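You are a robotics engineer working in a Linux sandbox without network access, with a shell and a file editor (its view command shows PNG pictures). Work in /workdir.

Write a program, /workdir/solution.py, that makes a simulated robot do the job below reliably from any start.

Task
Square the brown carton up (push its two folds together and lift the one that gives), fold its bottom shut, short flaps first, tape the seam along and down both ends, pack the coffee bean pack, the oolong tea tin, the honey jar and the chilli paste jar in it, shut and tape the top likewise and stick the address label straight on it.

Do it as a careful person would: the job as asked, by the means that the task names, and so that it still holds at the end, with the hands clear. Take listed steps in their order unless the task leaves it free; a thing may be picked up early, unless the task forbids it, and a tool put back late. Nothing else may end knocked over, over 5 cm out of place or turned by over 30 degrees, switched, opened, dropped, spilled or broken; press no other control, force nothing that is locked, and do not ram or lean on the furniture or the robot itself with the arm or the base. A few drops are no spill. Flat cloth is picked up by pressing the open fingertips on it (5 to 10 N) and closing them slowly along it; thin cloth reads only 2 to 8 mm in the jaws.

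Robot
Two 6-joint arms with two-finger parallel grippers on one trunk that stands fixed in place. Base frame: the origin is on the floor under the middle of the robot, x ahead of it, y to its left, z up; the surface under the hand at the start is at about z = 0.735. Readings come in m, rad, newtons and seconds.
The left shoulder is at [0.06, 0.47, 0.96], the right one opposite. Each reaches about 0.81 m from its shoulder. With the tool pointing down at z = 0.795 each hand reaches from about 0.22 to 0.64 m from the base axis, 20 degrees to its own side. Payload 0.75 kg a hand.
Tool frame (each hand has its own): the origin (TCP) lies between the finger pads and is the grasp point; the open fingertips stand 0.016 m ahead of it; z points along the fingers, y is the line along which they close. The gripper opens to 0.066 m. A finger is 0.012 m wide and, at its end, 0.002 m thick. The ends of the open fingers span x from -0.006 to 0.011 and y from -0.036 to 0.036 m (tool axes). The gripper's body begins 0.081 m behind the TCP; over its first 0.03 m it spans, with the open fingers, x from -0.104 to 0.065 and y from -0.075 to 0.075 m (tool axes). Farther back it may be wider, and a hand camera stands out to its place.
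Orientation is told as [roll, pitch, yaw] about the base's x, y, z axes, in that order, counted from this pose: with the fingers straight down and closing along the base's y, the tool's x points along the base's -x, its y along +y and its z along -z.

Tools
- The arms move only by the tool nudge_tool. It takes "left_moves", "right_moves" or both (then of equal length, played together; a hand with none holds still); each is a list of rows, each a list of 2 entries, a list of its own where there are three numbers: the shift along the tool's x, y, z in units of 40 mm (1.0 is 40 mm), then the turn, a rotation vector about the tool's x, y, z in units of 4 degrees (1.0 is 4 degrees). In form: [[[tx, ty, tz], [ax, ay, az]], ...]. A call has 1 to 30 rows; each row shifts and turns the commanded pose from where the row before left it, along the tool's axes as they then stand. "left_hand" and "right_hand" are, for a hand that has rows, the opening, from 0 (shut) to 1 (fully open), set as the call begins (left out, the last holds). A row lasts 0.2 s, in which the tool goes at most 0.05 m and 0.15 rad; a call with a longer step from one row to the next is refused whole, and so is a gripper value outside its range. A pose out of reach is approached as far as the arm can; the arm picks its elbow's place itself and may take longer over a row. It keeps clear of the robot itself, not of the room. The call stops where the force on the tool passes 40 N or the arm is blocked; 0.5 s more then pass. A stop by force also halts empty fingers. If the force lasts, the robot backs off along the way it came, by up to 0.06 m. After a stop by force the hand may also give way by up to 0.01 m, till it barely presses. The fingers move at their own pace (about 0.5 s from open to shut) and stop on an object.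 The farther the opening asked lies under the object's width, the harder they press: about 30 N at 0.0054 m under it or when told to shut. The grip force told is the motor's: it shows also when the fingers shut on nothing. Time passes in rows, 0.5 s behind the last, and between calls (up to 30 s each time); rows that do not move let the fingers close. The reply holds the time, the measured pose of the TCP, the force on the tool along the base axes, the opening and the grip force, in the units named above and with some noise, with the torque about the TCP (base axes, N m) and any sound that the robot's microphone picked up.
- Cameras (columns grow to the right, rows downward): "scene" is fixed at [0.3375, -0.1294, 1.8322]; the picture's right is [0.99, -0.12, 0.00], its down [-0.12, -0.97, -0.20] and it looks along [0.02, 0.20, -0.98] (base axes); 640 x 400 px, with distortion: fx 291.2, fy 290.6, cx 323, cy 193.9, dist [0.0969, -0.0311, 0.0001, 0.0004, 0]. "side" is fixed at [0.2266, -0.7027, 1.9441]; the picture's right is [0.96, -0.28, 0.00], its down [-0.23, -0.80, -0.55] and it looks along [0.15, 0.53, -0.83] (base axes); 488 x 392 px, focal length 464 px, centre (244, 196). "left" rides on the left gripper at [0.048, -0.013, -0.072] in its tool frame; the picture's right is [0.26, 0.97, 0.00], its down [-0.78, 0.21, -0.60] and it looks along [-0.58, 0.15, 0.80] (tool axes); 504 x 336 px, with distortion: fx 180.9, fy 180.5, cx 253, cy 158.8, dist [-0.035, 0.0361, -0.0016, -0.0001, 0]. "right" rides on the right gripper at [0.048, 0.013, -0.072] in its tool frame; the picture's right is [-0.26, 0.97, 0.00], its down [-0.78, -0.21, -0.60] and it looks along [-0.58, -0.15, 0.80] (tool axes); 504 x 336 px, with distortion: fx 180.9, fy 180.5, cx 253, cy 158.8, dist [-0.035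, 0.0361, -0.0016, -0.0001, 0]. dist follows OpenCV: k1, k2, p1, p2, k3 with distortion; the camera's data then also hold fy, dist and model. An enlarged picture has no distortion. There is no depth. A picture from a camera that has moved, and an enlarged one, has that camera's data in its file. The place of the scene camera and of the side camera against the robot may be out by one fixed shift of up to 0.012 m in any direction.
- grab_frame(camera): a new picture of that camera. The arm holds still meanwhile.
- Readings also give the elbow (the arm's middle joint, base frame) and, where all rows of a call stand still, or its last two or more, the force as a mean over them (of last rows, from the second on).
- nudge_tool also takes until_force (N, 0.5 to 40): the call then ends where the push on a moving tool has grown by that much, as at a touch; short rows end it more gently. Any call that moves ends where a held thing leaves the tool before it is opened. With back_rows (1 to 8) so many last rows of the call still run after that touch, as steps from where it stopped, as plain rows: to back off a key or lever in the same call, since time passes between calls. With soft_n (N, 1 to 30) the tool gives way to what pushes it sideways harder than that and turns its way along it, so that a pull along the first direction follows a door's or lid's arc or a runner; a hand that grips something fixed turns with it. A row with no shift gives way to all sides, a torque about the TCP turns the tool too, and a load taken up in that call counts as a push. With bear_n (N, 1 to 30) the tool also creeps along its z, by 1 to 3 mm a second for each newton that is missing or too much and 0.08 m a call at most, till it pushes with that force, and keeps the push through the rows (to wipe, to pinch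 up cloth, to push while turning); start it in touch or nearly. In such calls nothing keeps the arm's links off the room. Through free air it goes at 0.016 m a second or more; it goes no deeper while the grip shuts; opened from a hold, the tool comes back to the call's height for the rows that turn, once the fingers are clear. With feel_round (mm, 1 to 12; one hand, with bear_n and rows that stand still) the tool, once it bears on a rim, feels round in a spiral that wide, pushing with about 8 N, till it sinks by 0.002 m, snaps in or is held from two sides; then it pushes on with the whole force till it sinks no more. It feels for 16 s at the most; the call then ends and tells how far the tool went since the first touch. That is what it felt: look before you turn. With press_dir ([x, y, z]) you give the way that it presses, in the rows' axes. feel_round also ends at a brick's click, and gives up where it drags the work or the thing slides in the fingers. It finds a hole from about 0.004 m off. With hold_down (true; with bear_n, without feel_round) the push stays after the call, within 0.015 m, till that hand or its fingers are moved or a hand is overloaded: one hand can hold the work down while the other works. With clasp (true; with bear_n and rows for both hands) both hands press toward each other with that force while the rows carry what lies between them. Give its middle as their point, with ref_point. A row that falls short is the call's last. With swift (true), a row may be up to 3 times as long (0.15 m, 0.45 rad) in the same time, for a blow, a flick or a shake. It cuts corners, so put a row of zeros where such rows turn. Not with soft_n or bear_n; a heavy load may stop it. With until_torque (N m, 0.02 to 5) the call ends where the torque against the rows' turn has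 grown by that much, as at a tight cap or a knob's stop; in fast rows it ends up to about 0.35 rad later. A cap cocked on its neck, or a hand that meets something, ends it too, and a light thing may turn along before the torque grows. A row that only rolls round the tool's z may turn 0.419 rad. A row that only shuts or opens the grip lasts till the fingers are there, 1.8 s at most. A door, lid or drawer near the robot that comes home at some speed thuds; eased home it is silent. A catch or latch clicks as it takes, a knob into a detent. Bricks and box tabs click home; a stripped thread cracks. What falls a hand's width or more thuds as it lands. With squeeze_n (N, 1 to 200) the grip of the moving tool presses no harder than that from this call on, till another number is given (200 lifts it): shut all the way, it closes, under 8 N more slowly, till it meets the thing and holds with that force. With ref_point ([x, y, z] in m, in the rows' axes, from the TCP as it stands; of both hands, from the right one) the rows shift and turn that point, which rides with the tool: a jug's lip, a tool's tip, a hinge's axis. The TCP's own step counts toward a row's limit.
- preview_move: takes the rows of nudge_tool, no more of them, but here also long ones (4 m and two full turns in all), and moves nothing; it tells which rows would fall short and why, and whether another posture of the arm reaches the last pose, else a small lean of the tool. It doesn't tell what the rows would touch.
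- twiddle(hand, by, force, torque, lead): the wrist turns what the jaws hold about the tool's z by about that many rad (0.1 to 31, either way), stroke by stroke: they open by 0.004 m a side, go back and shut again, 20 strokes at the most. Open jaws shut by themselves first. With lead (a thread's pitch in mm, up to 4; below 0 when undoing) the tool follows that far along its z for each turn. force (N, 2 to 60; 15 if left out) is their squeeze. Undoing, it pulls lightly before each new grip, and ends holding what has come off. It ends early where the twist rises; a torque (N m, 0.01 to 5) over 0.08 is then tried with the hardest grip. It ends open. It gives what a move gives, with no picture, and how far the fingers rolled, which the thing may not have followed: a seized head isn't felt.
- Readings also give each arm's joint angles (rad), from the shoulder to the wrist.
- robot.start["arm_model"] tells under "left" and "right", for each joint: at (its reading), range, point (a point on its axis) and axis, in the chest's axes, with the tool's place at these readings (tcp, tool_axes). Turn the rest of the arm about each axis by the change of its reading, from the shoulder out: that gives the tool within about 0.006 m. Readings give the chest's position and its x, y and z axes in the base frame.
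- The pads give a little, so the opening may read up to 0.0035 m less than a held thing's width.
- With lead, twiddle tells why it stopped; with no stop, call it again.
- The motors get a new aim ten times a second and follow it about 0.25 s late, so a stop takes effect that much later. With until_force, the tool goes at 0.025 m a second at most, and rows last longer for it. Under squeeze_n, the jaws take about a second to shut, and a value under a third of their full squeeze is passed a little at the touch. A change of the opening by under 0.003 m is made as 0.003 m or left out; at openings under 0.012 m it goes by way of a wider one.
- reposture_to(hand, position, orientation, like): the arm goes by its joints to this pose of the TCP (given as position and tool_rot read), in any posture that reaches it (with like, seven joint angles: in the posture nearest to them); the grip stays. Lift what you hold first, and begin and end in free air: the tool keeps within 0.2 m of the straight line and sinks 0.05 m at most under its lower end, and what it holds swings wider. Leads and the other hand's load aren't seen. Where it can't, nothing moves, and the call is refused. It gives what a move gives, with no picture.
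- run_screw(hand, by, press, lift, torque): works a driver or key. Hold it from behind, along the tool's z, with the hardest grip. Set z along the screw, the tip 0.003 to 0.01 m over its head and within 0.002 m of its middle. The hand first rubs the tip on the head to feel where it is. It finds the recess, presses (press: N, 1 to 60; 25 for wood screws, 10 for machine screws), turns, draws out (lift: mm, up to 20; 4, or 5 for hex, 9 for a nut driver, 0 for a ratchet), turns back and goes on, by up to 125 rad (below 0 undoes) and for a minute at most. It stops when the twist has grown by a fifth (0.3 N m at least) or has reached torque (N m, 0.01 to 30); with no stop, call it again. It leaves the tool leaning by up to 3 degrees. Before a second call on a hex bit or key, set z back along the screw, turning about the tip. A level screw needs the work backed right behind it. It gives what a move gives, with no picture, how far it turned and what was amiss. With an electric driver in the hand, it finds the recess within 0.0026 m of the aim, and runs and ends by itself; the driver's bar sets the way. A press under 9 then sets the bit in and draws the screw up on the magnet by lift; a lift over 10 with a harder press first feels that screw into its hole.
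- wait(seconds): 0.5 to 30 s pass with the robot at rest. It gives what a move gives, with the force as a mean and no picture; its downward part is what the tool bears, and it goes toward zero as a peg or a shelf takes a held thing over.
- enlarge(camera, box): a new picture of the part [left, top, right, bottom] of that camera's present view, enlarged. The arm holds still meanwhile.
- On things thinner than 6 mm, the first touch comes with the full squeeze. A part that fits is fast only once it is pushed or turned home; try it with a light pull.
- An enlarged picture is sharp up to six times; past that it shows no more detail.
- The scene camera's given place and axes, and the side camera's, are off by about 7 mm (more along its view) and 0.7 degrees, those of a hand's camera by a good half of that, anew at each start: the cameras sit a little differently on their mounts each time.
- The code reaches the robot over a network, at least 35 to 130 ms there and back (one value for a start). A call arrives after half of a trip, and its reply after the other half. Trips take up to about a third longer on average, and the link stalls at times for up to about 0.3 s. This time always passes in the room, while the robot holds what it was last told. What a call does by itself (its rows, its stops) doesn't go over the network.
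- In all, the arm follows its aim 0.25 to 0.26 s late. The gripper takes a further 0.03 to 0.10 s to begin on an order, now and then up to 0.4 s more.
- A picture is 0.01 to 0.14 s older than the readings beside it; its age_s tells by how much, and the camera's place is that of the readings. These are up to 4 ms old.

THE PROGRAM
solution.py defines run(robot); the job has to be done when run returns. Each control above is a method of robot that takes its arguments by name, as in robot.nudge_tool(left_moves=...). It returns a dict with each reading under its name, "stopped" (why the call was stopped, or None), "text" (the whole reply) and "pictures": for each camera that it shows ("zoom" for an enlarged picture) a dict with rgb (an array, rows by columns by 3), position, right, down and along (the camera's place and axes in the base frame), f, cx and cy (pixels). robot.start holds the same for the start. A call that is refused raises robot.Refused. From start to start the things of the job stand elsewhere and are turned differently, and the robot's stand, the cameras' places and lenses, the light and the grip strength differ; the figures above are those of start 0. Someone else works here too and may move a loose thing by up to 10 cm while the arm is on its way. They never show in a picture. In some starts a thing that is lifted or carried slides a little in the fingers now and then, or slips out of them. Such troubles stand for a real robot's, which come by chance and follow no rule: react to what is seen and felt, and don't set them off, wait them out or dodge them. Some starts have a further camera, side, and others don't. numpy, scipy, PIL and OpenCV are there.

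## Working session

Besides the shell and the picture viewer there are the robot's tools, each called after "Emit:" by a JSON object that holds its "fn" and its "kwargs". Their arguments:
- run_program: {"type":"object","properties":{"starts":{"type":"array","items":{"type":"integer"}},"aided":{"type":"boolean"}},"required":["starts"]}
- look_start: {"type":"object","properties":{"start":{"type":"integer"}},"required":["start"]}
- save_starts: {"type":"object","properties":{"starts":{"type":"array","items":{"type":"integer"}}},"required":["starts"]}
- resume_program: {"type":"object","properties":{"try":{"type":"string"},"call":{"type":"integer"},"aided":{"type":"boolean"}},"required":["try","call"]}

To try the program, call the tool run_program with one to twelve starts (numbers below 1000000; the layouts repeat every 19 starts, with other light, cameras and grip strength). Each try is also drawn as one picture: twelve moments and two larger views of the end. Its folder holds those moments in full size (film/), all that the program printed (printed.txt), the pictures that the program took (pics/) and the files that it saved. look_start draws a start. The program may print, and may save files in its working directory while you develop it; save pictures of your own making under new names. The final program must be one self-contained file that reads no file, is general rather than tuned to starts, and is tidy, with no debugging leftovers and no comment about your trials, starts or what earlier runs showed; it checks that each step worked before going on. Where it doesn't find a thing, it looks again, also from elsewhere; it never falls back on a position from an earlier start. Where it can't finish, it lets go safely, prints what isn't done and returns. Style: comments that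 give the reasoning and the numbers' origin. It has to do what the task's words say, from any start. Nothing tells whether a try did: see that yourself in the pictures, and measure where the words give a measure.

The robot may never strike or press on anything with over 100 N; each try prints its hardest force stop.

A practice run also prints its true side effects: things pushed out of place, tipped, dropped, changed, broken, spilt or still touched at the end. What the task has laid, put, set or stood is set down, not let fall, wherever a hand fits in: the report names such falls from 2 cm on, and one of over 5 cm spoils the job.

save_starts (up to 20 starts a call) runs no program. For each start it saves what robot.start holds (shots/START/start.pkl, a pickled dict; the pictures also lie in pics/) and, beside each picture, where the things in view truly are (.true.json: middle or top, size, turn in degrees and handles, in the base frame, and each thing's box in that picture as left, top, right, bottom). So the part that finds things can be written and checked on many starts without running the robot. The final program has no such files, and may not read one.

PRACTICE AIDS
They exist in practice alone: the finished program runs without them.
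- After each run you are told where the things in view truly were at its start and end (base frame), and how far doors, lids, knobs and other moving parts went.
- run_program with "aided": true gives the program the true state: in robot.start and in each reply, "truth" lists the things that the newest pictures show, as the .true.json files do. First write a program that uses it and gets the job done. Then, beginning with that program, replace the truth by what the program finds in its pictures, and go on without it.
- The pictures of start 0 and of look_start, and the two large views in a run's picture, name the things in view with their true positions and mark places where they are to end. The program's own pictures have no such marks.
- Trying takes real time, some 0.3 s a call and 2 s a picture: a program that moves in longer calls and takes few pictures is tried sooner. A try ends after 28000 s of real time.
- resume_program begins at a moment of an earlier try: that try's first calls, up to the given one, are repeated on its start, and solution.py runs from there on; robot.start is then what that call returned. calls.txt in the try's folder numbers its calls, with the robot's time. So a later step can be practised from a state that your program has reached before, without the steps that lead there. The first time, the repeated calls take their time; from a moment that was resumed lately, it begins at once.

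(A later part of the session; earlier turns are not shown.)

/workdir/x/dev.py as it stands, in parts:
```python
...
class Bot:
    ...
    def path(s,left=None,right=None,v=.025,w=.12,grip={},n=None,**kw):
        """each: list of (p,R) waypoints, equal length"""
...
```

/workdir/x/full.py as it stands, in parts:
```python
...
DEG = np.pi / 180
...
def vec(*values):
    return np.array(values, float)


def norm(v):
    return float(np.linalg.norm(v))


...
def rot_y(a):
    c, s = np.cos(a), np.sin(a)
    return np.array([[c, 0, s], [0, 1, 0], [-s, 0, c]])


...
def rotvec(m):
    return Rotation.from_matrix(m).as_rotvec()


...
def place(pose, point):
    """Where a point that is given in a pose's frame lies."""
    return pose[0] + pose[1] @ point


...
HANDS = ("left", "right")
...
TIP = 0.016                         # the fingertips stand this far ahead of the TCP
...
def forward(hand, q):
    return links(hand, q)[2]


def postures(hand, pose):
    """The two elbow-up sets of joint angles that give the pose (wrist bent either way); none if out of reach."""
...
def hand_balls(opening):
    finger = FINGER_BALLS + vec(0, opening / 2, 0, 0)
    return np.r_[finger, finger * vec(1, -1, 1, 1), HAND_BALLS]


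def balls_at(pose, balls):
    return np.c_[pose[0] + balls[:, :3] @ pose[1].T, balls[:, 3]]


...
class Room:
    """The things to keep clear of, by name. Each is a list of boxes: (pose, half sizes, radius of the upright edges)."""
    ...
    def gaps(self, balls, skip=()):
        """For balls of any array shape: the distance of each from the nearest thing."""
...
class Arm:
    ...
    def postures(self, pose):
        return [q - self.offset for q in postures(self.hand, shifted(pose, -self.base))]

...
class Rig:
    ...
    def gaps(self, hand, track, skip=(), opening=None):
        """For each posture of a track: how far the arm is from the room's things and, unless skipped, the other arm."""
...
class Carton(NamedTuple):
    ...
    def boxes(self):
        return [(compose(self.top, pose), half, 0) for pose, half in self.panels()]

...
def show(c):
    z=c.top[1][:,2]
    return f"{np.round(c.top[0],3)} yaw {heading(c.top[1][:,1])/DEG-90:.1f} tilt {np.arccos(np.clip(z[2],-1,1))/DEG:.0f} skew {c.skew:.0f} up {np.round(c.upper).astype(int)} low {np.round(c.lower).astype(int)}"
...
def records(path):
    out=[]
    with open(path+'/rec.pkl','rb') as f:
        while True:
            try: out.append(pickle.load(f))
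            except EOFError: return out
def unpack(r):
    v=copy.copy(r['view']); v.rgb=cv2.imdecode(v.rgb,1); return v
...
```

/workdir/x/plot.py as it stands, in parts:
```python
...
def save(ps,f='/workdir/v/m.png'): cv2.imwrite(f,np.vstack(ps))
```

```bash
cd /workdir && X="FIT\|SLIDE\|SET\|FLAT" C=240 ./S 096 square 24 3 6 9 13
```

```text
== 3
STEP square
 PUSH 12 3.2 367.9 [-1.2 8.1 -2.4] [3.8 -17.8 -6.3] [-9. 18. 11.] [1. -14. -1.]
 PUSH 17 5.9 364.3 [0.4 12.9 -5.2] [4.8 -19.2 -5.5] [-7. 20. 8.] [1. -17. -1.]
 > #60 20: [0.333 -0.057 0.759] yaw 4.0 tilt 91 skew 74 [1 12 -5] [5 -19 -6] [0.0659, 0.0661]
 > #62 60: [0.332 -0.05 0.803] yaw 3.4 tilt 90 skew 33 [4 5 -3] [4 -8 0] [0.0659, 0.0659]
 CARTON [0.331 -0.054 0.76 ] yaw 2.8 tilt 90 skew 72 off [6 0 0]
 CARTON [0.331 -0.054 0.76 ] yaw 2.8 tilt 90 skew 72 off [0 0 0]
 CHOICE open the carton out 0.13 ((0.09), -0.03, 1, 18, 25)
 > #84 90: [0.412 -0.067 0.822] yaw 2.9 tilt 94 skew 12 up [0 2 2 0] [8 11 -3] [10 -5 16] [0.0655, 0.0664]
#85 t=121.0 l [0.397 0.077 0.857] e[-11 15 -95] r[4.5 5.4 1.2] F[0.1 2.3 -1.9] w0.0659 0.0 q[0.65 0.69 1.76 1.05 0.63 -1.77]
 !! ['square', 'open_out'] ['stopped in row 8 (left hand): the arm was blocked (hand on something outside); the commanded pose is now the measured one']
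#86 t=122.9 l [0.353 0.13 0.922] e[2 -7 -128] r[3.9 7.1 0.8] F[-3.1 3.6 0.4] w0.0659 0.1 q[0.63 0.55 1.86 0.89 0.75 -1.56]
 !! ['park', 'travel', 'swing'] ['stopped in row 6 (left hand): the arm was blocked (hand on something outside); the commanded pose is now the measured one']
#87 t=124.0 l [0.353 0.13 0.922] e[1 0 -7] r[0.4 0.6 0.2] F[2.7 -2.7 -1.1] w0.0659 0.0 q[0.63 0.23 1.9 0.75 0.85 -1.4 ]
 !! ['park', 'travel', 'swing'] ['reposture']
 > #90 alone: [0.39 -0.047 0.773] yaw 8.0 tilt 90 skew 63 up [0 0 1 1] [-1 -2 -4] [7 -1 10] [0.0659, 0.0657]
 > #92 137: [0.39 -0.047 0.773] yaw 7.9 tilt 90 skew 63 up [0 0 1 1] [-1 -1 -6] [9 -2 16] [0.0659, 0.0657]
 CARTON [0.382 0.015 0.813] yaw 7.8 tilt 90 skew 3 off [-32 180 0]
STEP up1
 CARTON [0.382 0.015 0.813] yaw 7.8 tilt 90 skew 3 off [0 0 0]
 CHOICE stand the carton up -0.4 None
WHY stand the carton up -1.08 (35, 0.3, 0) | left slack 0.40 @19/28 platfo -13@0 b14 | right slack 0.13 @19/28 [0.8 0.8 0.8 0.4 2.1 0.8]
TROUBLE up1 there is no room or reach to stand the carton up
 > #104 trouble: ? [-1 -1 -7] [-14 -1 -17] [0.0659, 0.0657]
== 6
STEP square
#45 t=66.1 l [0.327 0.28 0.751] e[16 3 9] r[0. -0.3 0.6] F[-0.9 0.5 3.2] w0.0004 1.0 q[0.51 0.35 2.27 0.2 0.42 -0.53]
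#45 t=66.1 r [0.387 -0.018 0.755] e[17 2 8] r[0.3 -0.8 0. ] F[-1.7 -0.4 0. ] w0.0 26.0 q[0.95 0.9 1.14 -0.03 0.92 -0.04]
 !! ['square', 'make_room', 'play'] ['stopped in row 5 (left hand): the force on the tool passed its limit at 43 N (the readings are from after the stop); the commanded pose is now the measured one']
 CHOICE squeeze the folds 0.96 (0.03, -0.03, 1)
 PUSH 12 -1.1 366.4 [-3.2 3.7 0.8] [14.1 -17. -2.1] [-15. 16. 25.] [4. -13. 0.]
 PUSH 17 4.9 365.9 [-3.7 6.7 -4.7] [19.4 -22.3 -4.7] [-6. 15. -4.] [3. -15. -1.]
 PUSH 22 3.9 362.7 [-2.3 10. -3.8] [24.3 -24.8 -2.4] [-9. 20. 12.] [2. -16. 0.]
 > #88 20: [0.359 0.122 0.762] yaw 17.2 tilt 91 skew 72 [-1 9 -4] [25 -24 -4] [0.0659, 0.0662]
 > #90 60: [0.343 0.134 0.807] yaw 15.0 tilt 89 skew 30 [-1 2 -2] [5 -3 0] [0.0659, 0.0659]
 CARTON [0.349 0.125 0.76 ] yaw 14.3 tilt 90 skew 72 off [3 -4 0]
 CARTON [0.349 0.125 0.76 ] yaw 14.3 tilt 90 skew 72 off [0 0 0]
 CHOICE open the carton out 0.63 ((0.105), -0.03, -1, 22, 25)
#113 t=181.9 l [0.389 0.227 0.757] e[-88 78 9] r[11.1 39.8 51.2] F[-1.7 2.1 10.5] w0.0652 0.0 q[0.21 0.33 2.46 1.18 0.62 -1.24]
#113 t=181.9 r [0.41 0.012 0.892] e[-3 -36 -110] r[-3.7 25.4 14.2] F[3.5 3.2 0.3] w0.0659 0.2 q[0.82 0.84 1.25 0.39 0.88 -2.83]
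 !! ['square', 'open_out', 'play'] ['stopped in row 3 (left hand): the force on the tool passed its limit at 53 N (the readings are from after the stop); the commanded pose is now the measured one']
 > #114 90: [0.349 0.124 0.758] yaw 14.1 tilt 90 skew 75 [0 0 0] [0 0 0] [0.0652, 0.0659]
TROUBLE square DEV: not opened
 > #115 trouble: [0.349 0.124 0.758] yaw 14.1 tilt 90 skew 75 [0 0 0] [0 0 0] [0.0652, 0.0659]
== 9
STEP square
 CHOICE squeeze the folds 0.63 (0, -0.03, 1)
 PUSH 12 1.6 366.1 [1.4 8. -0.4] [4.4 -16.1 -4.6] [-6. 12. 11.] [0. -11. -2.]
 PUSH 17 4.4 363.3 [3. 12.5 -2.9] [6.5 -18.6 -4.6] [-6. 15. 7.] [-1. -12. -2.]
 > #58 20: [0.43 -0.037 0.76 ] yaw 4.9 tilt 90 skew 74 [4 12 -3] [7 -18 -6] [0.0659, 0.0659]
 > #60 60: [0.425 -0.001 0.802] yaw 5.4 tilt 90 skew 34 [0 5 -3] [5 -9 -1] [0.0656, 0.0659]
 CARTON [0.426 -0.033 0.76 ] yaw 4.1 tilt 90 skew 72 off [5 2 0]
 CARTON [0.426 -0.033 0.76 ] yaw 4.1 tilt 90 skew 72 off [0 0 0]
 CHOICE open the carton out 0.66 ((0.06), -0.03, 1, 18, 25)
 > #83 90: [0.41 -0.016 0.823] yaw 2.0 tilt 94 skew 8 up [0 1 2 0] [6 5 -3] [10 -3 16] [0.0659, 0.0662]
 > #86 alone: [0.413 0.011 0.778] yaw -1.2 tilt 90 skew 59 up [0 1 1 0] low [0 1 0 0] [2 0 -8] [3 3 3] [0.0659, 0.0656]
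 > #88 137: [0.413 0.011 0.777] yaw -1.3 tilt 90 skew 60 up [0 1 1 0] low [0 1 0 0] [2 1 -6] [2 -1 1] [0.0659, 0.0656]
 CARTON [0.415 0.072 0.813] yaw -0.9 tilt 90 skew 3 off [5 154 0]
STEP up1
 CARTON [0.415 0.072 0.813] yaw -0.9 tilt 90 skew 3 off [0 0 0]
 !! MOVED carton [0.071 0.01 ]
 CARTON [0.413 0.011 0.776] yaw -1.2 tilt 90 skew 60 up [0 1 1 0] off [-2 -61 -37]
TROUBLE up1 DEV: carton is not as expected: [0.415 0.072 0.813] yaw -0.9 tilt 90 skew 3 
 > #109 trouble: [0.413 0.011 0.776] yaw -1.2 tilt 90 skew 60 up [0 1 1 0] [1 1 -3] [1 1 1] [0.0349, 0.0346]
== 13
STEP square
 PUSH 12 0.1 362.9 [4.9 7.4 1.2] [5.9 -14.3 -10. ] [-3. 14. 13.] [-2. -16. -1.]
 > #38 20: [0.335 0.167 0.759] yaw -1.3 tilt 90 skew 75 [5 7 1] [6 -14 -11] [0.066, 0.0661]
 > #40 60: [0.336 0.205 0.805] yaw -0.7 tilt 90 skew 31 [0 4 -2] [6 -3 3] [0.066, 0.066]
 CARTON [0.33 0.171 0.76 ] yaw -2.2 tilt 90 skew 72 off [5 0 0]
 CARTON [0.33 0.171 0.76 ] yaw -2.2 tilt 90 skew 72 off [0 0 0]
 > #64 90: [0.399 0.12 0.815] yaw 2.9 tilt 93 skew 4 [-1 4 -3] [6 -3 6] [0.066, 0.0661]
 > #67 alone: [0.393 0.157 0.809] yaw 0.6 tilt 90 skew 41 up [0 1 0 0] [1 -3 -6] [1 2 0] [0.066, 0.066]
 > #69 137: [0.39 0.243 0.784] yaw 1.5 tilt 90 skew 52 up [0 1 0 0] [0 -1 -4] [1 -1 -2] [0.066, 0.066]
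 CARTON [0.389 0.302 0.813] yaw 1.8 tilt 90 skew 3 off [-17 305 0]
STEP up1
 CARTON [0.389 0.302 0.813] yaw 1.8 tilt 90 skew 3 off [0 0 0]
 CHOICE stand the carton up -0.4 None
WHY stand the carton up -9.14 (27, 0.38, 0) | left no track [0.03, 0.18, 0.17, 0.28, 0.28, 0.57, 0.86, 0.99, 0.77, 0.58, 0.42, 0.48, 0.92, 0.8] | right no track [-9, -9, -9, -9, -9, -9, -9, -9, -9, -9, -9, -9, -9, -9]
TROUBLE up1 there is no room or reach to stand the carton up
 > #81 trouble: ? [0 -1 -4] [-1 -3 -12] [0.066, 0.066]
```

```bash
cd /workdir && for d in runs/091_* runs/092_* runs/093_*; do echo "$d: $(grep -a '> #\|TROUBLE' $d/log.txt | head -7 | sed 's/ up \[.*low \[[^]]*\]//; s/   > #[0-9]* //; s/\[0\.0[0-9]*, 0\.0[0-9]*\]//; s/\[[^]]*\] yaw [^ ]* //; s/  */ /g' | tr '\n' '|' | cut -c1-330)"; done; sed -n '/def square/,/flaps/p' x/src_092/d_steps.py | head -70
```

```text
runs/091_start0: ready: tilt 90 skew 88 [3 0 2] [-1 0 0] |20: tilt 91 skew 88 [4 8 0] [ 3 -14 -9] |TROUBLE square DEV: not opened|trouble: tilt 91 skew 88 [4 8 0] [ 3 -14 -9] |
runs/091_start1: ready: tilt 91 skew 88 [ 3 -3 3] [0 1 0] |20: tilt 91 skew 88 [4 7 0] [ 3 -14 -6] |TROUBLE square DEV: not opened|trouble: tilt 91 skew 88 [4 7 0] [ 3 -14 -6] |
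runs/091_start10: ready: tilt 90 skew 88 [ 2 -1 0] [ 0 0 -1] |20: tilt 90 skew 78 [ 2 7 -1] [ 8 -14 -5] |86: tilt 90 skew 4 [ 0 3 -2] [4 0 7] |137: tilt 90 skew 57 [-1 1 -5] [-1 1 3] |TROUBLE up1 DEV: carton is not as expected: tilt 90 skew 6|trouble: tilt 90 skew 56 [-1 1 -5] [ 1 -1 2] |
runs/091_start13: ready: tilt 90 skew 88 [3 0 0] [0 1 1] |20: tilt 90 skew 77 [ 1 8 -3] [ 6 -12 -7] |86: tilt 90 skew 5 [ 2 4 -2] [ 2 -2 6] |137: tilt 90 skew 57 [-1 -1 -3] [-1 -1 -1] |TROUBLE up1 DEV: carton is not as expected: tilt 90 skew 6|trouble: tilt 91 skew 57 [-1 -1 -3] [ 0 -1 0] |
runs/091_start15: ready: tilt 90 skew 88 [1 1 1] [0 0 1] |20: tilt 89 skew 88 [ 1 7 -2] [ 11 -15 -6] |TROUBLE square DEV: not opened|trouble: tilt 89 skew 88 [ 1 7 -2] [ 11 -15 -6] |
runs/091_start16: ready: tilt 90 skew 88 [1 0 0] [1 1 0] |20: tilt 90 skew 88 [ 3 8 -1] [ 7 -14 -5] |TROUBLE square DEV: not opened|trouble: tilt 90 skew 88 [ 3 8 -1] [ 7 -14 -5] |
runs/091_start18: ready: tilt 91 skew 88 [2 0 0] [0 1 0] |20: tilt 89 skew 88 [ 2 7 -3] [ 8 -13 -5] |TROUBLE square DEV: not opened|trouble: tilt 89 skew 88 [ 2 7 -3] [ 8 -13 -5] |
runs/091_start2: ready: tilt 91 skew 88 [ 0 -1 2] [1 1 0] |20: tilt 91 skew 88 [ 7 10 0] [-4 -8 -5] |TROUBLE square DEV: not opened|trouble: tilt 91 skew 88 [ 7 10 0] [-4 -8 -5] |
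runs/091_start3: ready: tilt 90 skew 88 [ 0 -2 2] [ 1 0 -1] |20: tilt 91 skew 72 [1 6 0] [ 4 -12 -4] |86: tilt 90 skew 7 [ 5 5 -2] [ 5 -4 6] |137: tilt 90 skew -45 [ 1 0 -9] [ 4 -2 11] |pinched: tilt 91 skew 1 [ 2 -1 0] [1 1 1] |air: tilt 1 skew -0 [ 1 -2 -1] [ 2 -1 -2] |forked: tilt 0 skew 3 [-1 -2 1] [-2 2 -1] |
runs/091_start6: ready: tilt 91 skew 88 [3 0 0] [ 0 -1 0] |20: tilt 91 skew 81 [ 0 5 -3] [ 13 -13 -4] |86: tilt 91 skew 86 [0 0 0] [0 0 0] |TROUBLE square DEV: not opened|trouble: tilt 92 skew 86 [0 0 0] [0 0 0] |
runs/091_start8: ready: tilt 91 skew 88 [ 0 -1 0] [1 1 0] |20: tilt 91 skew 88 [ 3 11 -2] [ 3 -12 -9] |TROUBLE square DEV: not opened|trouble: tilt 91 skew 88 [ 3 11 -2] [ 3 -12 -9] |
runs/091_start9: ready: tilt 91 skew 88 [ 3 -1 3] [ 0 0 -1] |20: tilt 91 skew 88 [6 4 6] [ 3 -8 -3] |TROUBLE square DEV: not opened|trouble: tilt 91 skew 88 [6 4 6] [ 3 -8 -3] |
runs/092_start0: 
runs/092_start1: 
runs/092_start15: 
runs/092_start16: 
runs/093_start0: 20: tilt 91 skew 75 [ 5 13 1] [ 6 -22 -10] |20: tilt 91 skew 72 [ 6 14 1] [ 7 -19 -5] |20: tilt 91 skew 71 [ 9 12 4] [ 9 -20 -5] |20: tilt 91 skew 70 [ 8 15 1] [ 9 -17 -3] |20: tilt 91 skew 68 [ 7 14 1] [ 5 -14 -3] |20: tilt 91 skew 67 [ 6 14 1] [ 7 -12 0] |20: tilt 91 skew 70 [ 9 13 1] [ 8 -18 -2] |
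runs/093_start10: 20: tilt 90 skew 88 [ 8 15 1] [ 12 -24 -13] |20: tilt 90 skew 88 [4 2 1] [1 0 0] |20: tilt 91 skew 75 [ 6 13 1] [ 10 -22 -9] |20: tilt 91 skew 70 [10 12 1] [ 13 -19 -2] |20: tilt 91 skew 70 [ 9 12 1] [ 12 -19 -2] |20: tilt 91 skew 70 [ 6 12 1] [ 12 -19 -4] |20: tilt 91 skew 70 [ 5 12 1] [ 12 -19 -2] |
runs/093_start13: 20: tilt 90 skew 76 [ 6 14 1] [ 10 -20 -12] |20: tilt 90 skew 73 [ 9 15 1] [ 13 -18 -6] |20: tilt 90 skew 71 [ 7 15 1] [ 12 -16 -6] |20: tilt 90 skew 72 [ 6 14 1] [ 11 -18 -7] |20: tilt 90 skew 72 [ 8 14 1] [ 13 -18 -8] |20: tilt 90 skew 71 [ 6 14 1] [ 12 -18 -6] |20: tilt 90 skew 72 [ 8 14 1] [ 11 -17 -8] |
runs/093_start16: 20: tilt 90 skew 75 [ 5 12 1] [ 11 -21 -8] |20: tilt 90 skew 71 [ 5 12 1] [ 10 -19 -5] |20: tilt 90 skew 71 [ 5 12 1] [ 11 -19 -4] |20: tilt 90 skew 70 [ 4 12 1] [ 10 -19 -4] |20: tilt 90 skew 70 [ 5 11 1] [ 10 -19 -3] |20: tilt 90 skew 70 [ 6 11 1] [ 11 -19 -3] |20: tilt 90 skew 69 [ 5 11 1] [ 11 -18 -3] |
runs/093_start6: 20: tilt 91 skew 88 [0 0 0] [0 0 0] |20: tilt 91 skew 88 [0 0 0] [0 0 0] |20: tilt 91 skew 88 [0 0 0] [0 0 0] |20: tilt 91 skew 87 [0 0 0] [0 0 0] |20: tilt 91 skew 88 [0 0 0] [0 0 0] |20: tilt 91 skew 88 [0 0 0] [0 0 0] |20: tilt 91 skew 88 [0 0 0] [0 0 0] |
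runs/093_start9: 20: tilt 90 skew 74 [ 7 12 1] [ 10 -22 -4] |20: tilt 90 skew 70 [ 9 11 4] [ 9 -21 -2] |20: tilt 90 skew 70 [ 9 12 4] [ 10 -20 -2] |20: tilt 90 skew 70 [ 7 13 1] [ 7 -18 -1] |20: tilt 90 skew 69 [ 8 11 4] [ 9 -19 -1] |20: tilt 90 skew 68 [10 11 4] [ 9 -19 0] |20: tilt 90 skew 68 [10 11 5] [ 9 -18 -1] |
    def square(self):
        rig, eyes = self.rig, self.eyes
        rest = {hand: 0.0 for hand in HANDS}

        def end_of(shift):
            at = eyes.carton.left_fold()[0]
            return vec(np.clip(0.45, at[0] - 0.04, at[0] + 0.095), at[1] - shift, TABLE), np.eye(3)

        def hands(option, angle, gap=None, up=0.0):
            fold = between(eyes.carton.left_fold(), end_of(option[0]), np.interp(angle, SQUARING[:, 0], SQUARING[:, -1]))
            return {hand: shifted(pose, Z * (rest[hand] + up)) for hand, pose in at_folds(fold, option[1], angle, gap).items()}

        def routes_of(_, option):
            routes = by_hand([hands(option, 2, 0.008, 0.05), hands(option, 2, 0.006)] + [hands(option, a) for a in SQUARING[:-1, 0]])
            routes["left"] += [shifted(routes["left"][-1], away) for away in (Y * 0.015, vec(0, 0.02, 0.1))]
            routes["right"] += [hands(option, a)["right"] for a in (95, 105, 115, 125, 137)]
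            return routes

        def swing_is_free(shift):
            wall = np.array([[x, np.cos(43 * DEG) * r, np.sin(43 * DEG) * r, 0.012]
                             for x in np.linspace(-0.13, 0.13, 10) for r in np.linspace(0.03, 0.155, 7)])
            return rig.room.gaps(balls_at(end_of(shift), wall), ("carton", "table")).min() > 0

        wanted = eyes.carton.left_fold()[0][1] - 0.11 - self.work_place(1)[0][1]
        shifts = sorted(filter(swing_is_free, np.arange(0.02, 0.111, 0.015)), key=lambda s: abs(s - wanted)) or [0.11]
        options = [(shift, Squeeze(along, *right)) for shift in shifts for along in ALONG
                   for right in ((1, 5), (1, 22), (1, 35), (-1, 22))]
        _, option, routes = self.begin("carton", options, routes_of, "square the carton", MAX_OPENING, ("table",))
        rig.move(hands(option, 2, 0.007, 0.012), step=0.015)
        rig.settle(*HANDS)
        touch = hands(option, 2, 0.006)
        touch["right"] = shifted(touch["right"], -Z * 0.0082)
        rig.move({hand: shifted(pose, -Z * 0.004) for hand, pose in touch.items()}, step=0.005)
        points = option[1].points()
        for hand in HANDS:
            rest[hand] = place(rig.pose(hand), points[hand])[2] - place(touch[hand], points[hand])[2]
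        P('   REST', rest)  # DEV
        rest.update({hand: np.clip(rest[hand], -0.003, 0.003) + 0.001 * (hand == "left") for hand in HANDS})
        rig.move(hands(option, 2, 0.003), step=0.005)
        rig.settle("right", point=points["right"], within=vec(0.002, 0.0015, 0.0007), rounds=8)
        self.eyes.note("ready")  # DEV
        routes = routes_of(None, option)
        rig.move({"left": shifted(routes["left"][2], Y * 0.004)}, step=0.004)
        self.play(routes, 2, 6, step=0.006)
        P('   MISS', [np.round(rig.miss(hand, points[hand]) * 1000, 1) for hand in HANDS])  # DEV
        self.eyes.note("20", 70)  # DEV
        self.play(routes, 6, 11, step=0.006)
        self.eyes.note("86", 4)  # DEV
        rig.move({"left": routes["left"][11:]}, step=0.015)
        end = end_of(option[0])
        back = [hands(option, a, gap)["right"] for a, gap in ((125, -0.004), (110, -0.003), (100, -0.002), (92, 0), (88, 0.004))]
        eyes.expect(**lying_at(end, 0))
        self.park("left")
        rig.move({"right": routes["right"][11:]}, step=0.006)
        self.eyes.note("137")  # DEV
        rig.move({"right": back + [shifted(back[-1], Z * 0.03)]}, step=0.006)
        eyes.expect(**lying_at(end, 6))

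    # --------------------------------------------------------------- flaps
```

```bash
cd /workdir && python3 - <<'E'
import sys; sys.path.insert(0,'/workdir/x')
from full import *
from PIL import Image
ims=[]
for s in (9,13):
    for r in records(f'runs/096_start{s}'):
        if r['name'] in('90','alone'): ims.append(cv2.resize(unpack(r).rgb,(640,400)))
Image.fromarray(np.vstack([np.hstack(ims[:2]),np.hstack(ims[2:])])).save('v/m.png')
E
```

```text
(no output)
```

View /workdir/v/m.png

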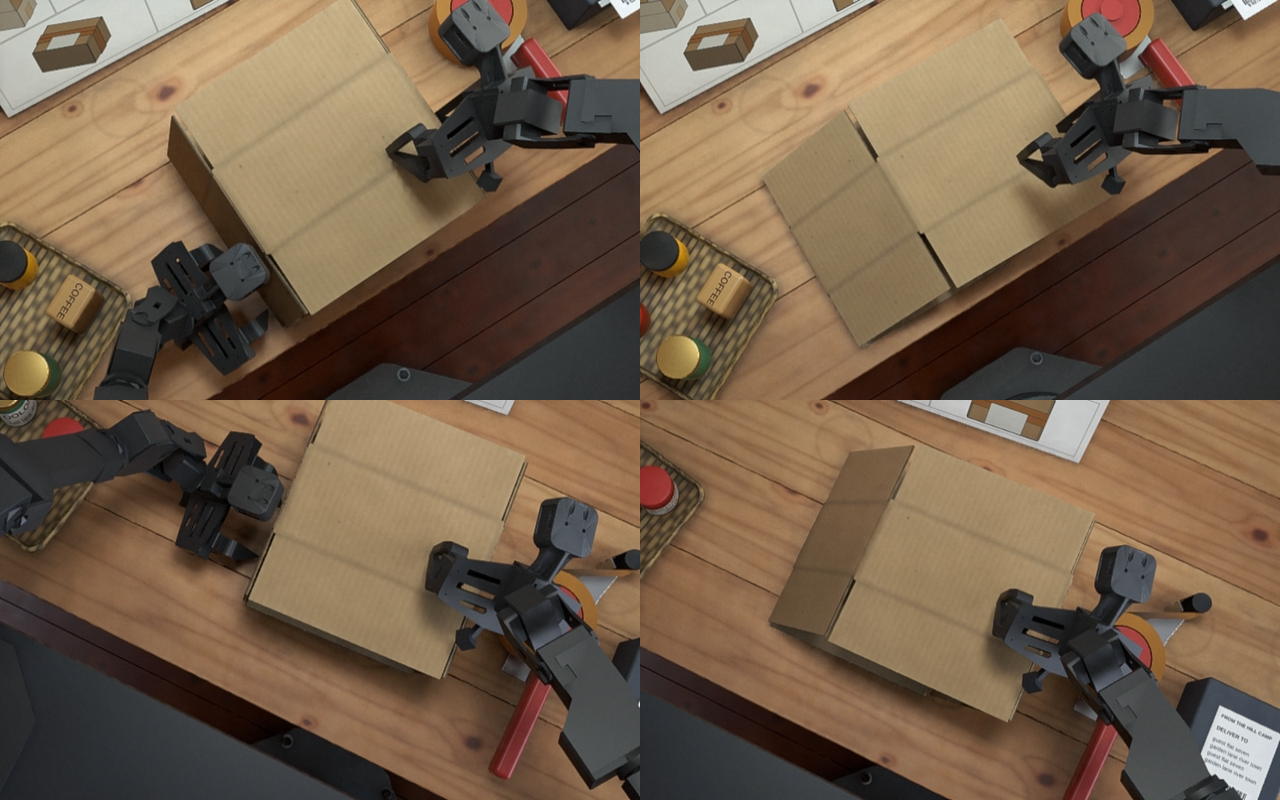

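```bash
cd /workdir && python3 - <<'E'
import sys; sys.path.insert(0,'/workdir/x')
from full import *
from PIL import Image
ims=[]
for s in (3,6):
    for r in records(f'runs/096_start{s}'):
        if r['name'] in('90','alone','trouble') : ims.append(cv2.resize(unpack(r).rgb,(640,400)))
Image.fromarray(np.vstack([np.hstack(ims[:2]),np.hstack(ims[3:5])])).save('v/m.png')
E
ls runs/096_start3/film; sed -n 83,88p runs/096_start3/calls.txt | cut -c1-200
```

```text
00_0s.png
01_17s.png
02_27s.png
03_44s.png
04_56s.png
05_73s.png
06_88s.png
07_97s.png
08_103s.png
09_124s.png
10_146s.png
11_150s.png
83 118.9 s nudge_tool
84 119.0 s enlarge
85 121.0 s nudge_tool
86 122.9 s nudge_tool
87 124.0 s reposture_to
88 129.6 s nudge_tool
```

View /workdir/v/m.png

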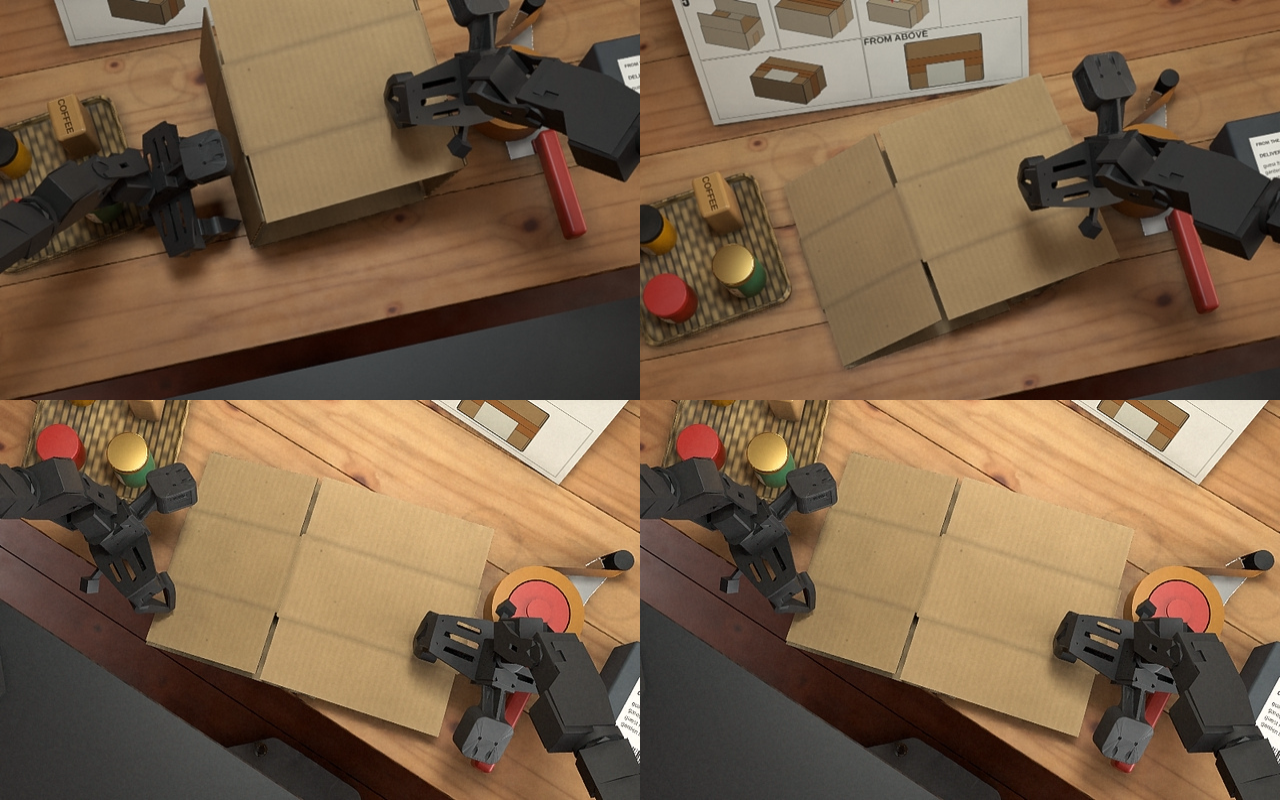

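```bash
cd /workdir && python3 - <<'E'
import sys; sys.path.insert(0,'/workdir/x')
from full import *
D=[]
with open('runs/096_start3/moves.pkl','rb') as f:
    while True:
        try: D.append(pickle.load(f))
        except EOFError: break
L=[d for d in D if d[0]=='left']
for h,cmd,q,goal,way,F,T,load in L[-14:]: print(np.round(cmd[0],3),np.round(forward(h,q)[0],3),np.round(q,2),np.round((q-goal)/DEG,1),F,T)
E
grep -a -n "blocked" -r runs/0[6-9]*/log.txt | cut -c1-200 | head -20; cat runs/096_start3/printed.txt | head
```

```text
[0.309 0.101 0.769] [0.312 0.114 0.767] [ 0.74  0.56  1.94  0.89  0.63 -0.68] [-1.2  0.   1.  -0.9  0.3  1.4] [-7.8 19.9  8.6] [0.67 0.02 0.5 ]
[0.309 0.101 0.769] [0.312 0.114 0.767] [ 0.74  0.56  1.94  0.89  0.63 -0.68] [-1.2  0.1  0.9 -1.   0.2  1.5] [-7.2 20.3  8. ] [0.69 0.01 0.45]
[0.302 0.107 0.773] [0.304 0.115 0.76 ] [ 0.76  0.57  1.97  0.94  0.59 -1.62] [-0.8  0.4 -0.3 -1.1  0.4  1.3] [ 3.   3.6 -3.6] [0.12 0.11 0.14]
[0.313 0.127 0.837] [0.31  0.13  0.826] [ 0.71  0.38  2.    0.8   0.71 -0.6 ] [-0.1 -0.1  0.  -0.  -0.3  0.3] [-0.9  0.  -2.2] [-0.03 -0.08  0.08]
[0.138 0.698 1.117] [0.138 0.696 1.11 ] [-1.25 -0.35  1.76  0.02  1.78 -0.49] [-1.   0.7  1.2  1.3 -0.2 -1.1] [-0.2 -2.7 -3.1] [ 0.1  -0.07 -0.02]
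[0.318 0.131 0.813] [0.319 0.135 0.815] [ 0.69  0.42  1.98  0.8   0.72 -0.66] [-0.2 -0.1  0.4  0.1 -0.2 -0.3] [-2.4  2.3  1.4] [-0.01 -0.06  0.01]
[0.318 0.131 0.764] [0.319 0.132 0.768] [ 0.69  0.55  1.97  0.92  0.65 -0.81] [-0.  -0.2 -0.2 -0.7  0.4  0.6] [-1.5  1.6  1.4] [ 0.01  0.07 -0.08]
[0.318 0.132 0.762] [0.32  0.131 0.768] [ 0.69  0.55  1.97  0.93  0.64 -0.82] [ 0.  -0.1 -0.2  0.1 -0.   0.1] [0.3 0.1 4.9] [ 0.01  0.08 -0.01]
[0.388 0.064 0.754] [0.391 0.075 0.755] [ 0.69  0.72  1.73  1.1   0.56 -1.82] [-0.6 -1.7  1.9 -7.  -0.6  8. ] [-11.   21.9  12.1] [ 0.43 -0.27  0.68]
[0.397 0.057 0.764] [0.402 0.068 0.754] [ 0.68  0.75  1.7   1.19  0.57 -1.91] [-1.2 -0.2  0.4 -1.7 -0.5  2.6] [-2.8 11.3 -1.6] [0.27 0.08 0.49]
[0.353 0.124 0.794] [0.351 0.132 0.914] [ 0.63  0.23  1.9   0.75  0.85 -1.4 ] [-0.1  1.  -0.1  0.2 -0.2 -0.1] [ 2.7 -2.7 -1.1] [-0.04 -0.09  0.09]
[0.112 0.62  1.201] [0.113 0.622 1.193] [-1.23 -0.51  1.59 -0.    2.1  -0.47] [-0.3  0.3  1.1  0.4 -0.6 -0.1] [ 0.2  0.8 -2.8] [ 0.09 -0.08 -0.01]
[0.139 0.699 1.114] [0.137 0.695 1.115] [-1.24 -0.36  1.76 -0.01  1.79 -0.48] [-0.3  0.1  0.7  0.1  0.  -0.5] [-0.4  0.3  1.9] [-0.1   0.06  0.03]
[0.139 0.699 1.114] [0.138 0.696 1.113] [-1.24 -0.36  1.76 -0.    1.78 -0.48] [-0.2  0.4  0.9  0.1 -0.2 -0.4] [-0.2 -0.9  0.6] [-0.08  0.06 -0.01]
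runs/062_start7/log.txt:19:   !! ['stops so far: 1', 'stopped in row 2 (right hand): the arm was blocked; the commanded pose is now the measured one']
runs/084_start7/log.txt:16:   !! ['stopped in row 15 (left hand): the arm was blocked (hand on something outside); the commanded pose is now the measured one']
runs/084_start7/log.txt:20:   !! ['stopped in row 7 (left hand): the arm was blocked (hand on something outside); the commanded pose is now the measured one']
runs/090_start1/log.txt:12:   !! ['the left forearm leant on something, up to 26 N', 'stopped in row 3 (left hand): the arm was blocked; the commanded pose is now the measured one']
runs/096_start3/log.txt:38:   !! ['square', 'open_out'] ['stopped in row 8 (left hand): the arm was blocked (hand on something outside); the commanded pose is now the measured one']
runs/096_start3/log.txt:41:   !! ['park', 'travel', 'swing'] ['stopped in row 6 (left hand): the arm was blocked (hand on something outside); the commanded pose is now the measured one']
```

```bash
cd /workdir && python3 - <<'E'
import sys; sys.path.insert(0,'/workdir/x')
from full import *
for s in (3,9,13):
    for r in records(f'runs/096_start{s}'):
        if r['name']=='90':
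            room=Room(); room.things={'c':r['true'].boxes()}
            print(s,show(r['true']),'roll',np.round(rotvec(r['true'].top[1]@rot_y(np.pi/2))/DEG,1), {k:v['centre'] for k,v in r['T'].items() if 'wall' in k or k=='brown carton'})
            for h in HANDS:
                b=balls_at(r['tools'][h],hand_balls(r['w'][h])); print('  ',h,np.round(room.gaps(b)*1000).astype(int), 'tips',np.round([place(r['tools'][h],vec(0,y,TIP)) for y in (.033,-.033)],3).tolist())
E
```

```text
3 [ 0.412 -0.067  0.822] yaw 2.9 tilt 94 skew 12 up [0 2 2 0] low [0 0 0 0] roll [-3.5 -4.3  3. ] {'brown carton': [0.4685, -0.0531, 0.75], 'left wall': [0.4579, 0.047, 0.82], 'right wall': [0.469, -0.1761, 0.833], 'back wall': [0.4584, -0.076, 0.902]}
   left [ -2   4  12  24  37   1   7  16  29  42  55  53  51  50  84  42  18  65  98 120] tips [[0.437, 0.059, 0.741], [0.372, 0.057, 0.742]]
   right [  2  10  22  39  55  -3  -1   3  19  35  53  47  58  72  29  93 109  70 110 138] tips [[0.431, -0.125, 0.907], [0.439, -0.187, 0.885]]
9 [ 0.41  -0.016  0.823] yaw 2.0 tilt 94 skew 8 up [0 1 2 0] low [0 0 0 0] roll [-3.  -3.6  2.1] {'brown carton': [0.4659, -0.0069, 0.75], 'right wall': [0.4651, -0.1259, 0.832], 'left wall': [0.4578, 0.0981, 0.82], 'back wall': [0.4569, -0.0209, 0.903]}
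   left [ -3   2  10  22  34   0   5  14  25  38  50  48  47  46  81  36  10  59  92 112] tips [[0.434, 0.105, 0.742], [0.368, 0.103, 0.742]]
   right [  1   9  22  39  54  -2   0   5  21  36  55  48  57  71  28  93 109  70 110 138] tips [[0.428, -0.071, 0.907], [0.436, -0.133, 0.885]]
13 [0.399 0.12  0.815] yaw 2.9 tilt 93 skew 4 up [0 0 0 0] low [0 0 0 0] roll [ 0.8 -3.3  2.8] {'brown carton': [0.4538, 0.1292, 0.741], 'left wall': [0.4442, 0.2343, 0.819], 'right wall': [0.4553, 0.0112, 0.816], 'back wall': [0.4457, 0.1163, 0.894]}
   left [ -3   2  10  21  33   0   6  14  26  38  50  48  46  45  82  35   9  59  91 111] tips [[0.449, 0.242, 0.741], [0.383, 0.242, 0.742]]
   right [  1   8  21  38  54  -3   0   7  22  37  55  48  57  71  29  93 108  70 111 140] tips [[0.444, 0.065, 0.896], [0.456, 0.006, 0.87]]
```

```bash
cd /workdir && cat > x/k17.py <<'E'
import sys; sys.path.insert(0,'x')
from full import *
def jac(h,q):
    p,R=forward(h,q); J=np.zeros((6,6))
    for j in range(6):
        d=np.zeros(6); d[j]=1e-5; p2,R2=forward(h,q+d); J[:3,j]=(p2-p)/1e-5; J[3:,j]=rotvec(R2@R.T)/1e-5
    return J
A=[];T=[];S=[]
for run in sorted(glob.glob('runs/09[3-9]_*')):
    if not os.path.exists(run+'/moves.pkl'): continue
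    D=[]
    with open(f'{run}/moves.pkl','rb') as f:
        while True:
            try: D.append(pickle.load(f))
            except EOFError: break
    for hand in HANDS:
        last=None
        for h,cmd,q,goal,way,F,Tq,load in D:
            if h!=hand: continue
            qc=min(postures(h,cmd),key=lambda p:np.abs(p-q).sum(),default=None)
            if qc is None or abs(q[4])<.25: last=None; continue
            now=(q-qc,jac(h,q).T@np.r_[F,Tq],q,norm(F))
            if last and np.abs(last[2]-q).max()<.1 and max(now[3],last[3])>10: A.append(now[0]-last[0]); T.append(now[1]-last[1]); S.append(int(run.split('start')[1]))
            last=now
A,T,S=map(np.array,(A,T,S)); print(len(A))
for j in range(6):
    a,t=A[:,j],T[:,j]; print(j,'t|a %.0f  a|t %.0f  r %.2f  sd a %.2f deg t %.2f'%(a@t/(a@a),t@t/(a@t),np.corrcoef(a,t)[0,1],a.std()/DEG,t.std()),[(s,round((t[S==s]@t[S==s])/(a[S==s]@t[S==s]))) for s in sorted(set(S.tolist()))])
E
python3 x/k17.py
```

```text
280
0 t|a 141  a|t 189  r 0.84  sd a 0.50 deg t 1.43 [(3, 222), (6, 141), (9, 190), (10, 141), (13, 184), (16, 406)]
1 t|a 77  a|t 123  r 0.80  sd a 1.70 deg t 2.93 [(3, 138), (6, 133), (9, 105), (10, 97), (13, 123), (16, 102)]
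2 t|a 159  a|t 279  r 0.74  sd a 0.55 deg t 2.03 [(3, 347), (6, 322), (9, 238), (10, 167), (13, 276), (16, 251)]
3 t|a 40  a|t 67  r 0.77  sd a 0.59 deg t 0.51 [(3, 60), (6, 69), (9, 64), (10, 125), (13, 63), (16, 184)]
4 t|a 101  a|t 199  r 0.72  sd a 0.59 deg t 1.46 [(3, 165), (6, 315), (9, 203), (10, 473), (13, 188), (16, 230)]
5 t|a 11  a|t 16  r 0.83  sd a 0.79 deg t 0.19 [(3, 16), (6, 17), (9, 17), (10, 23), (13, 14), (16, 22)]
```

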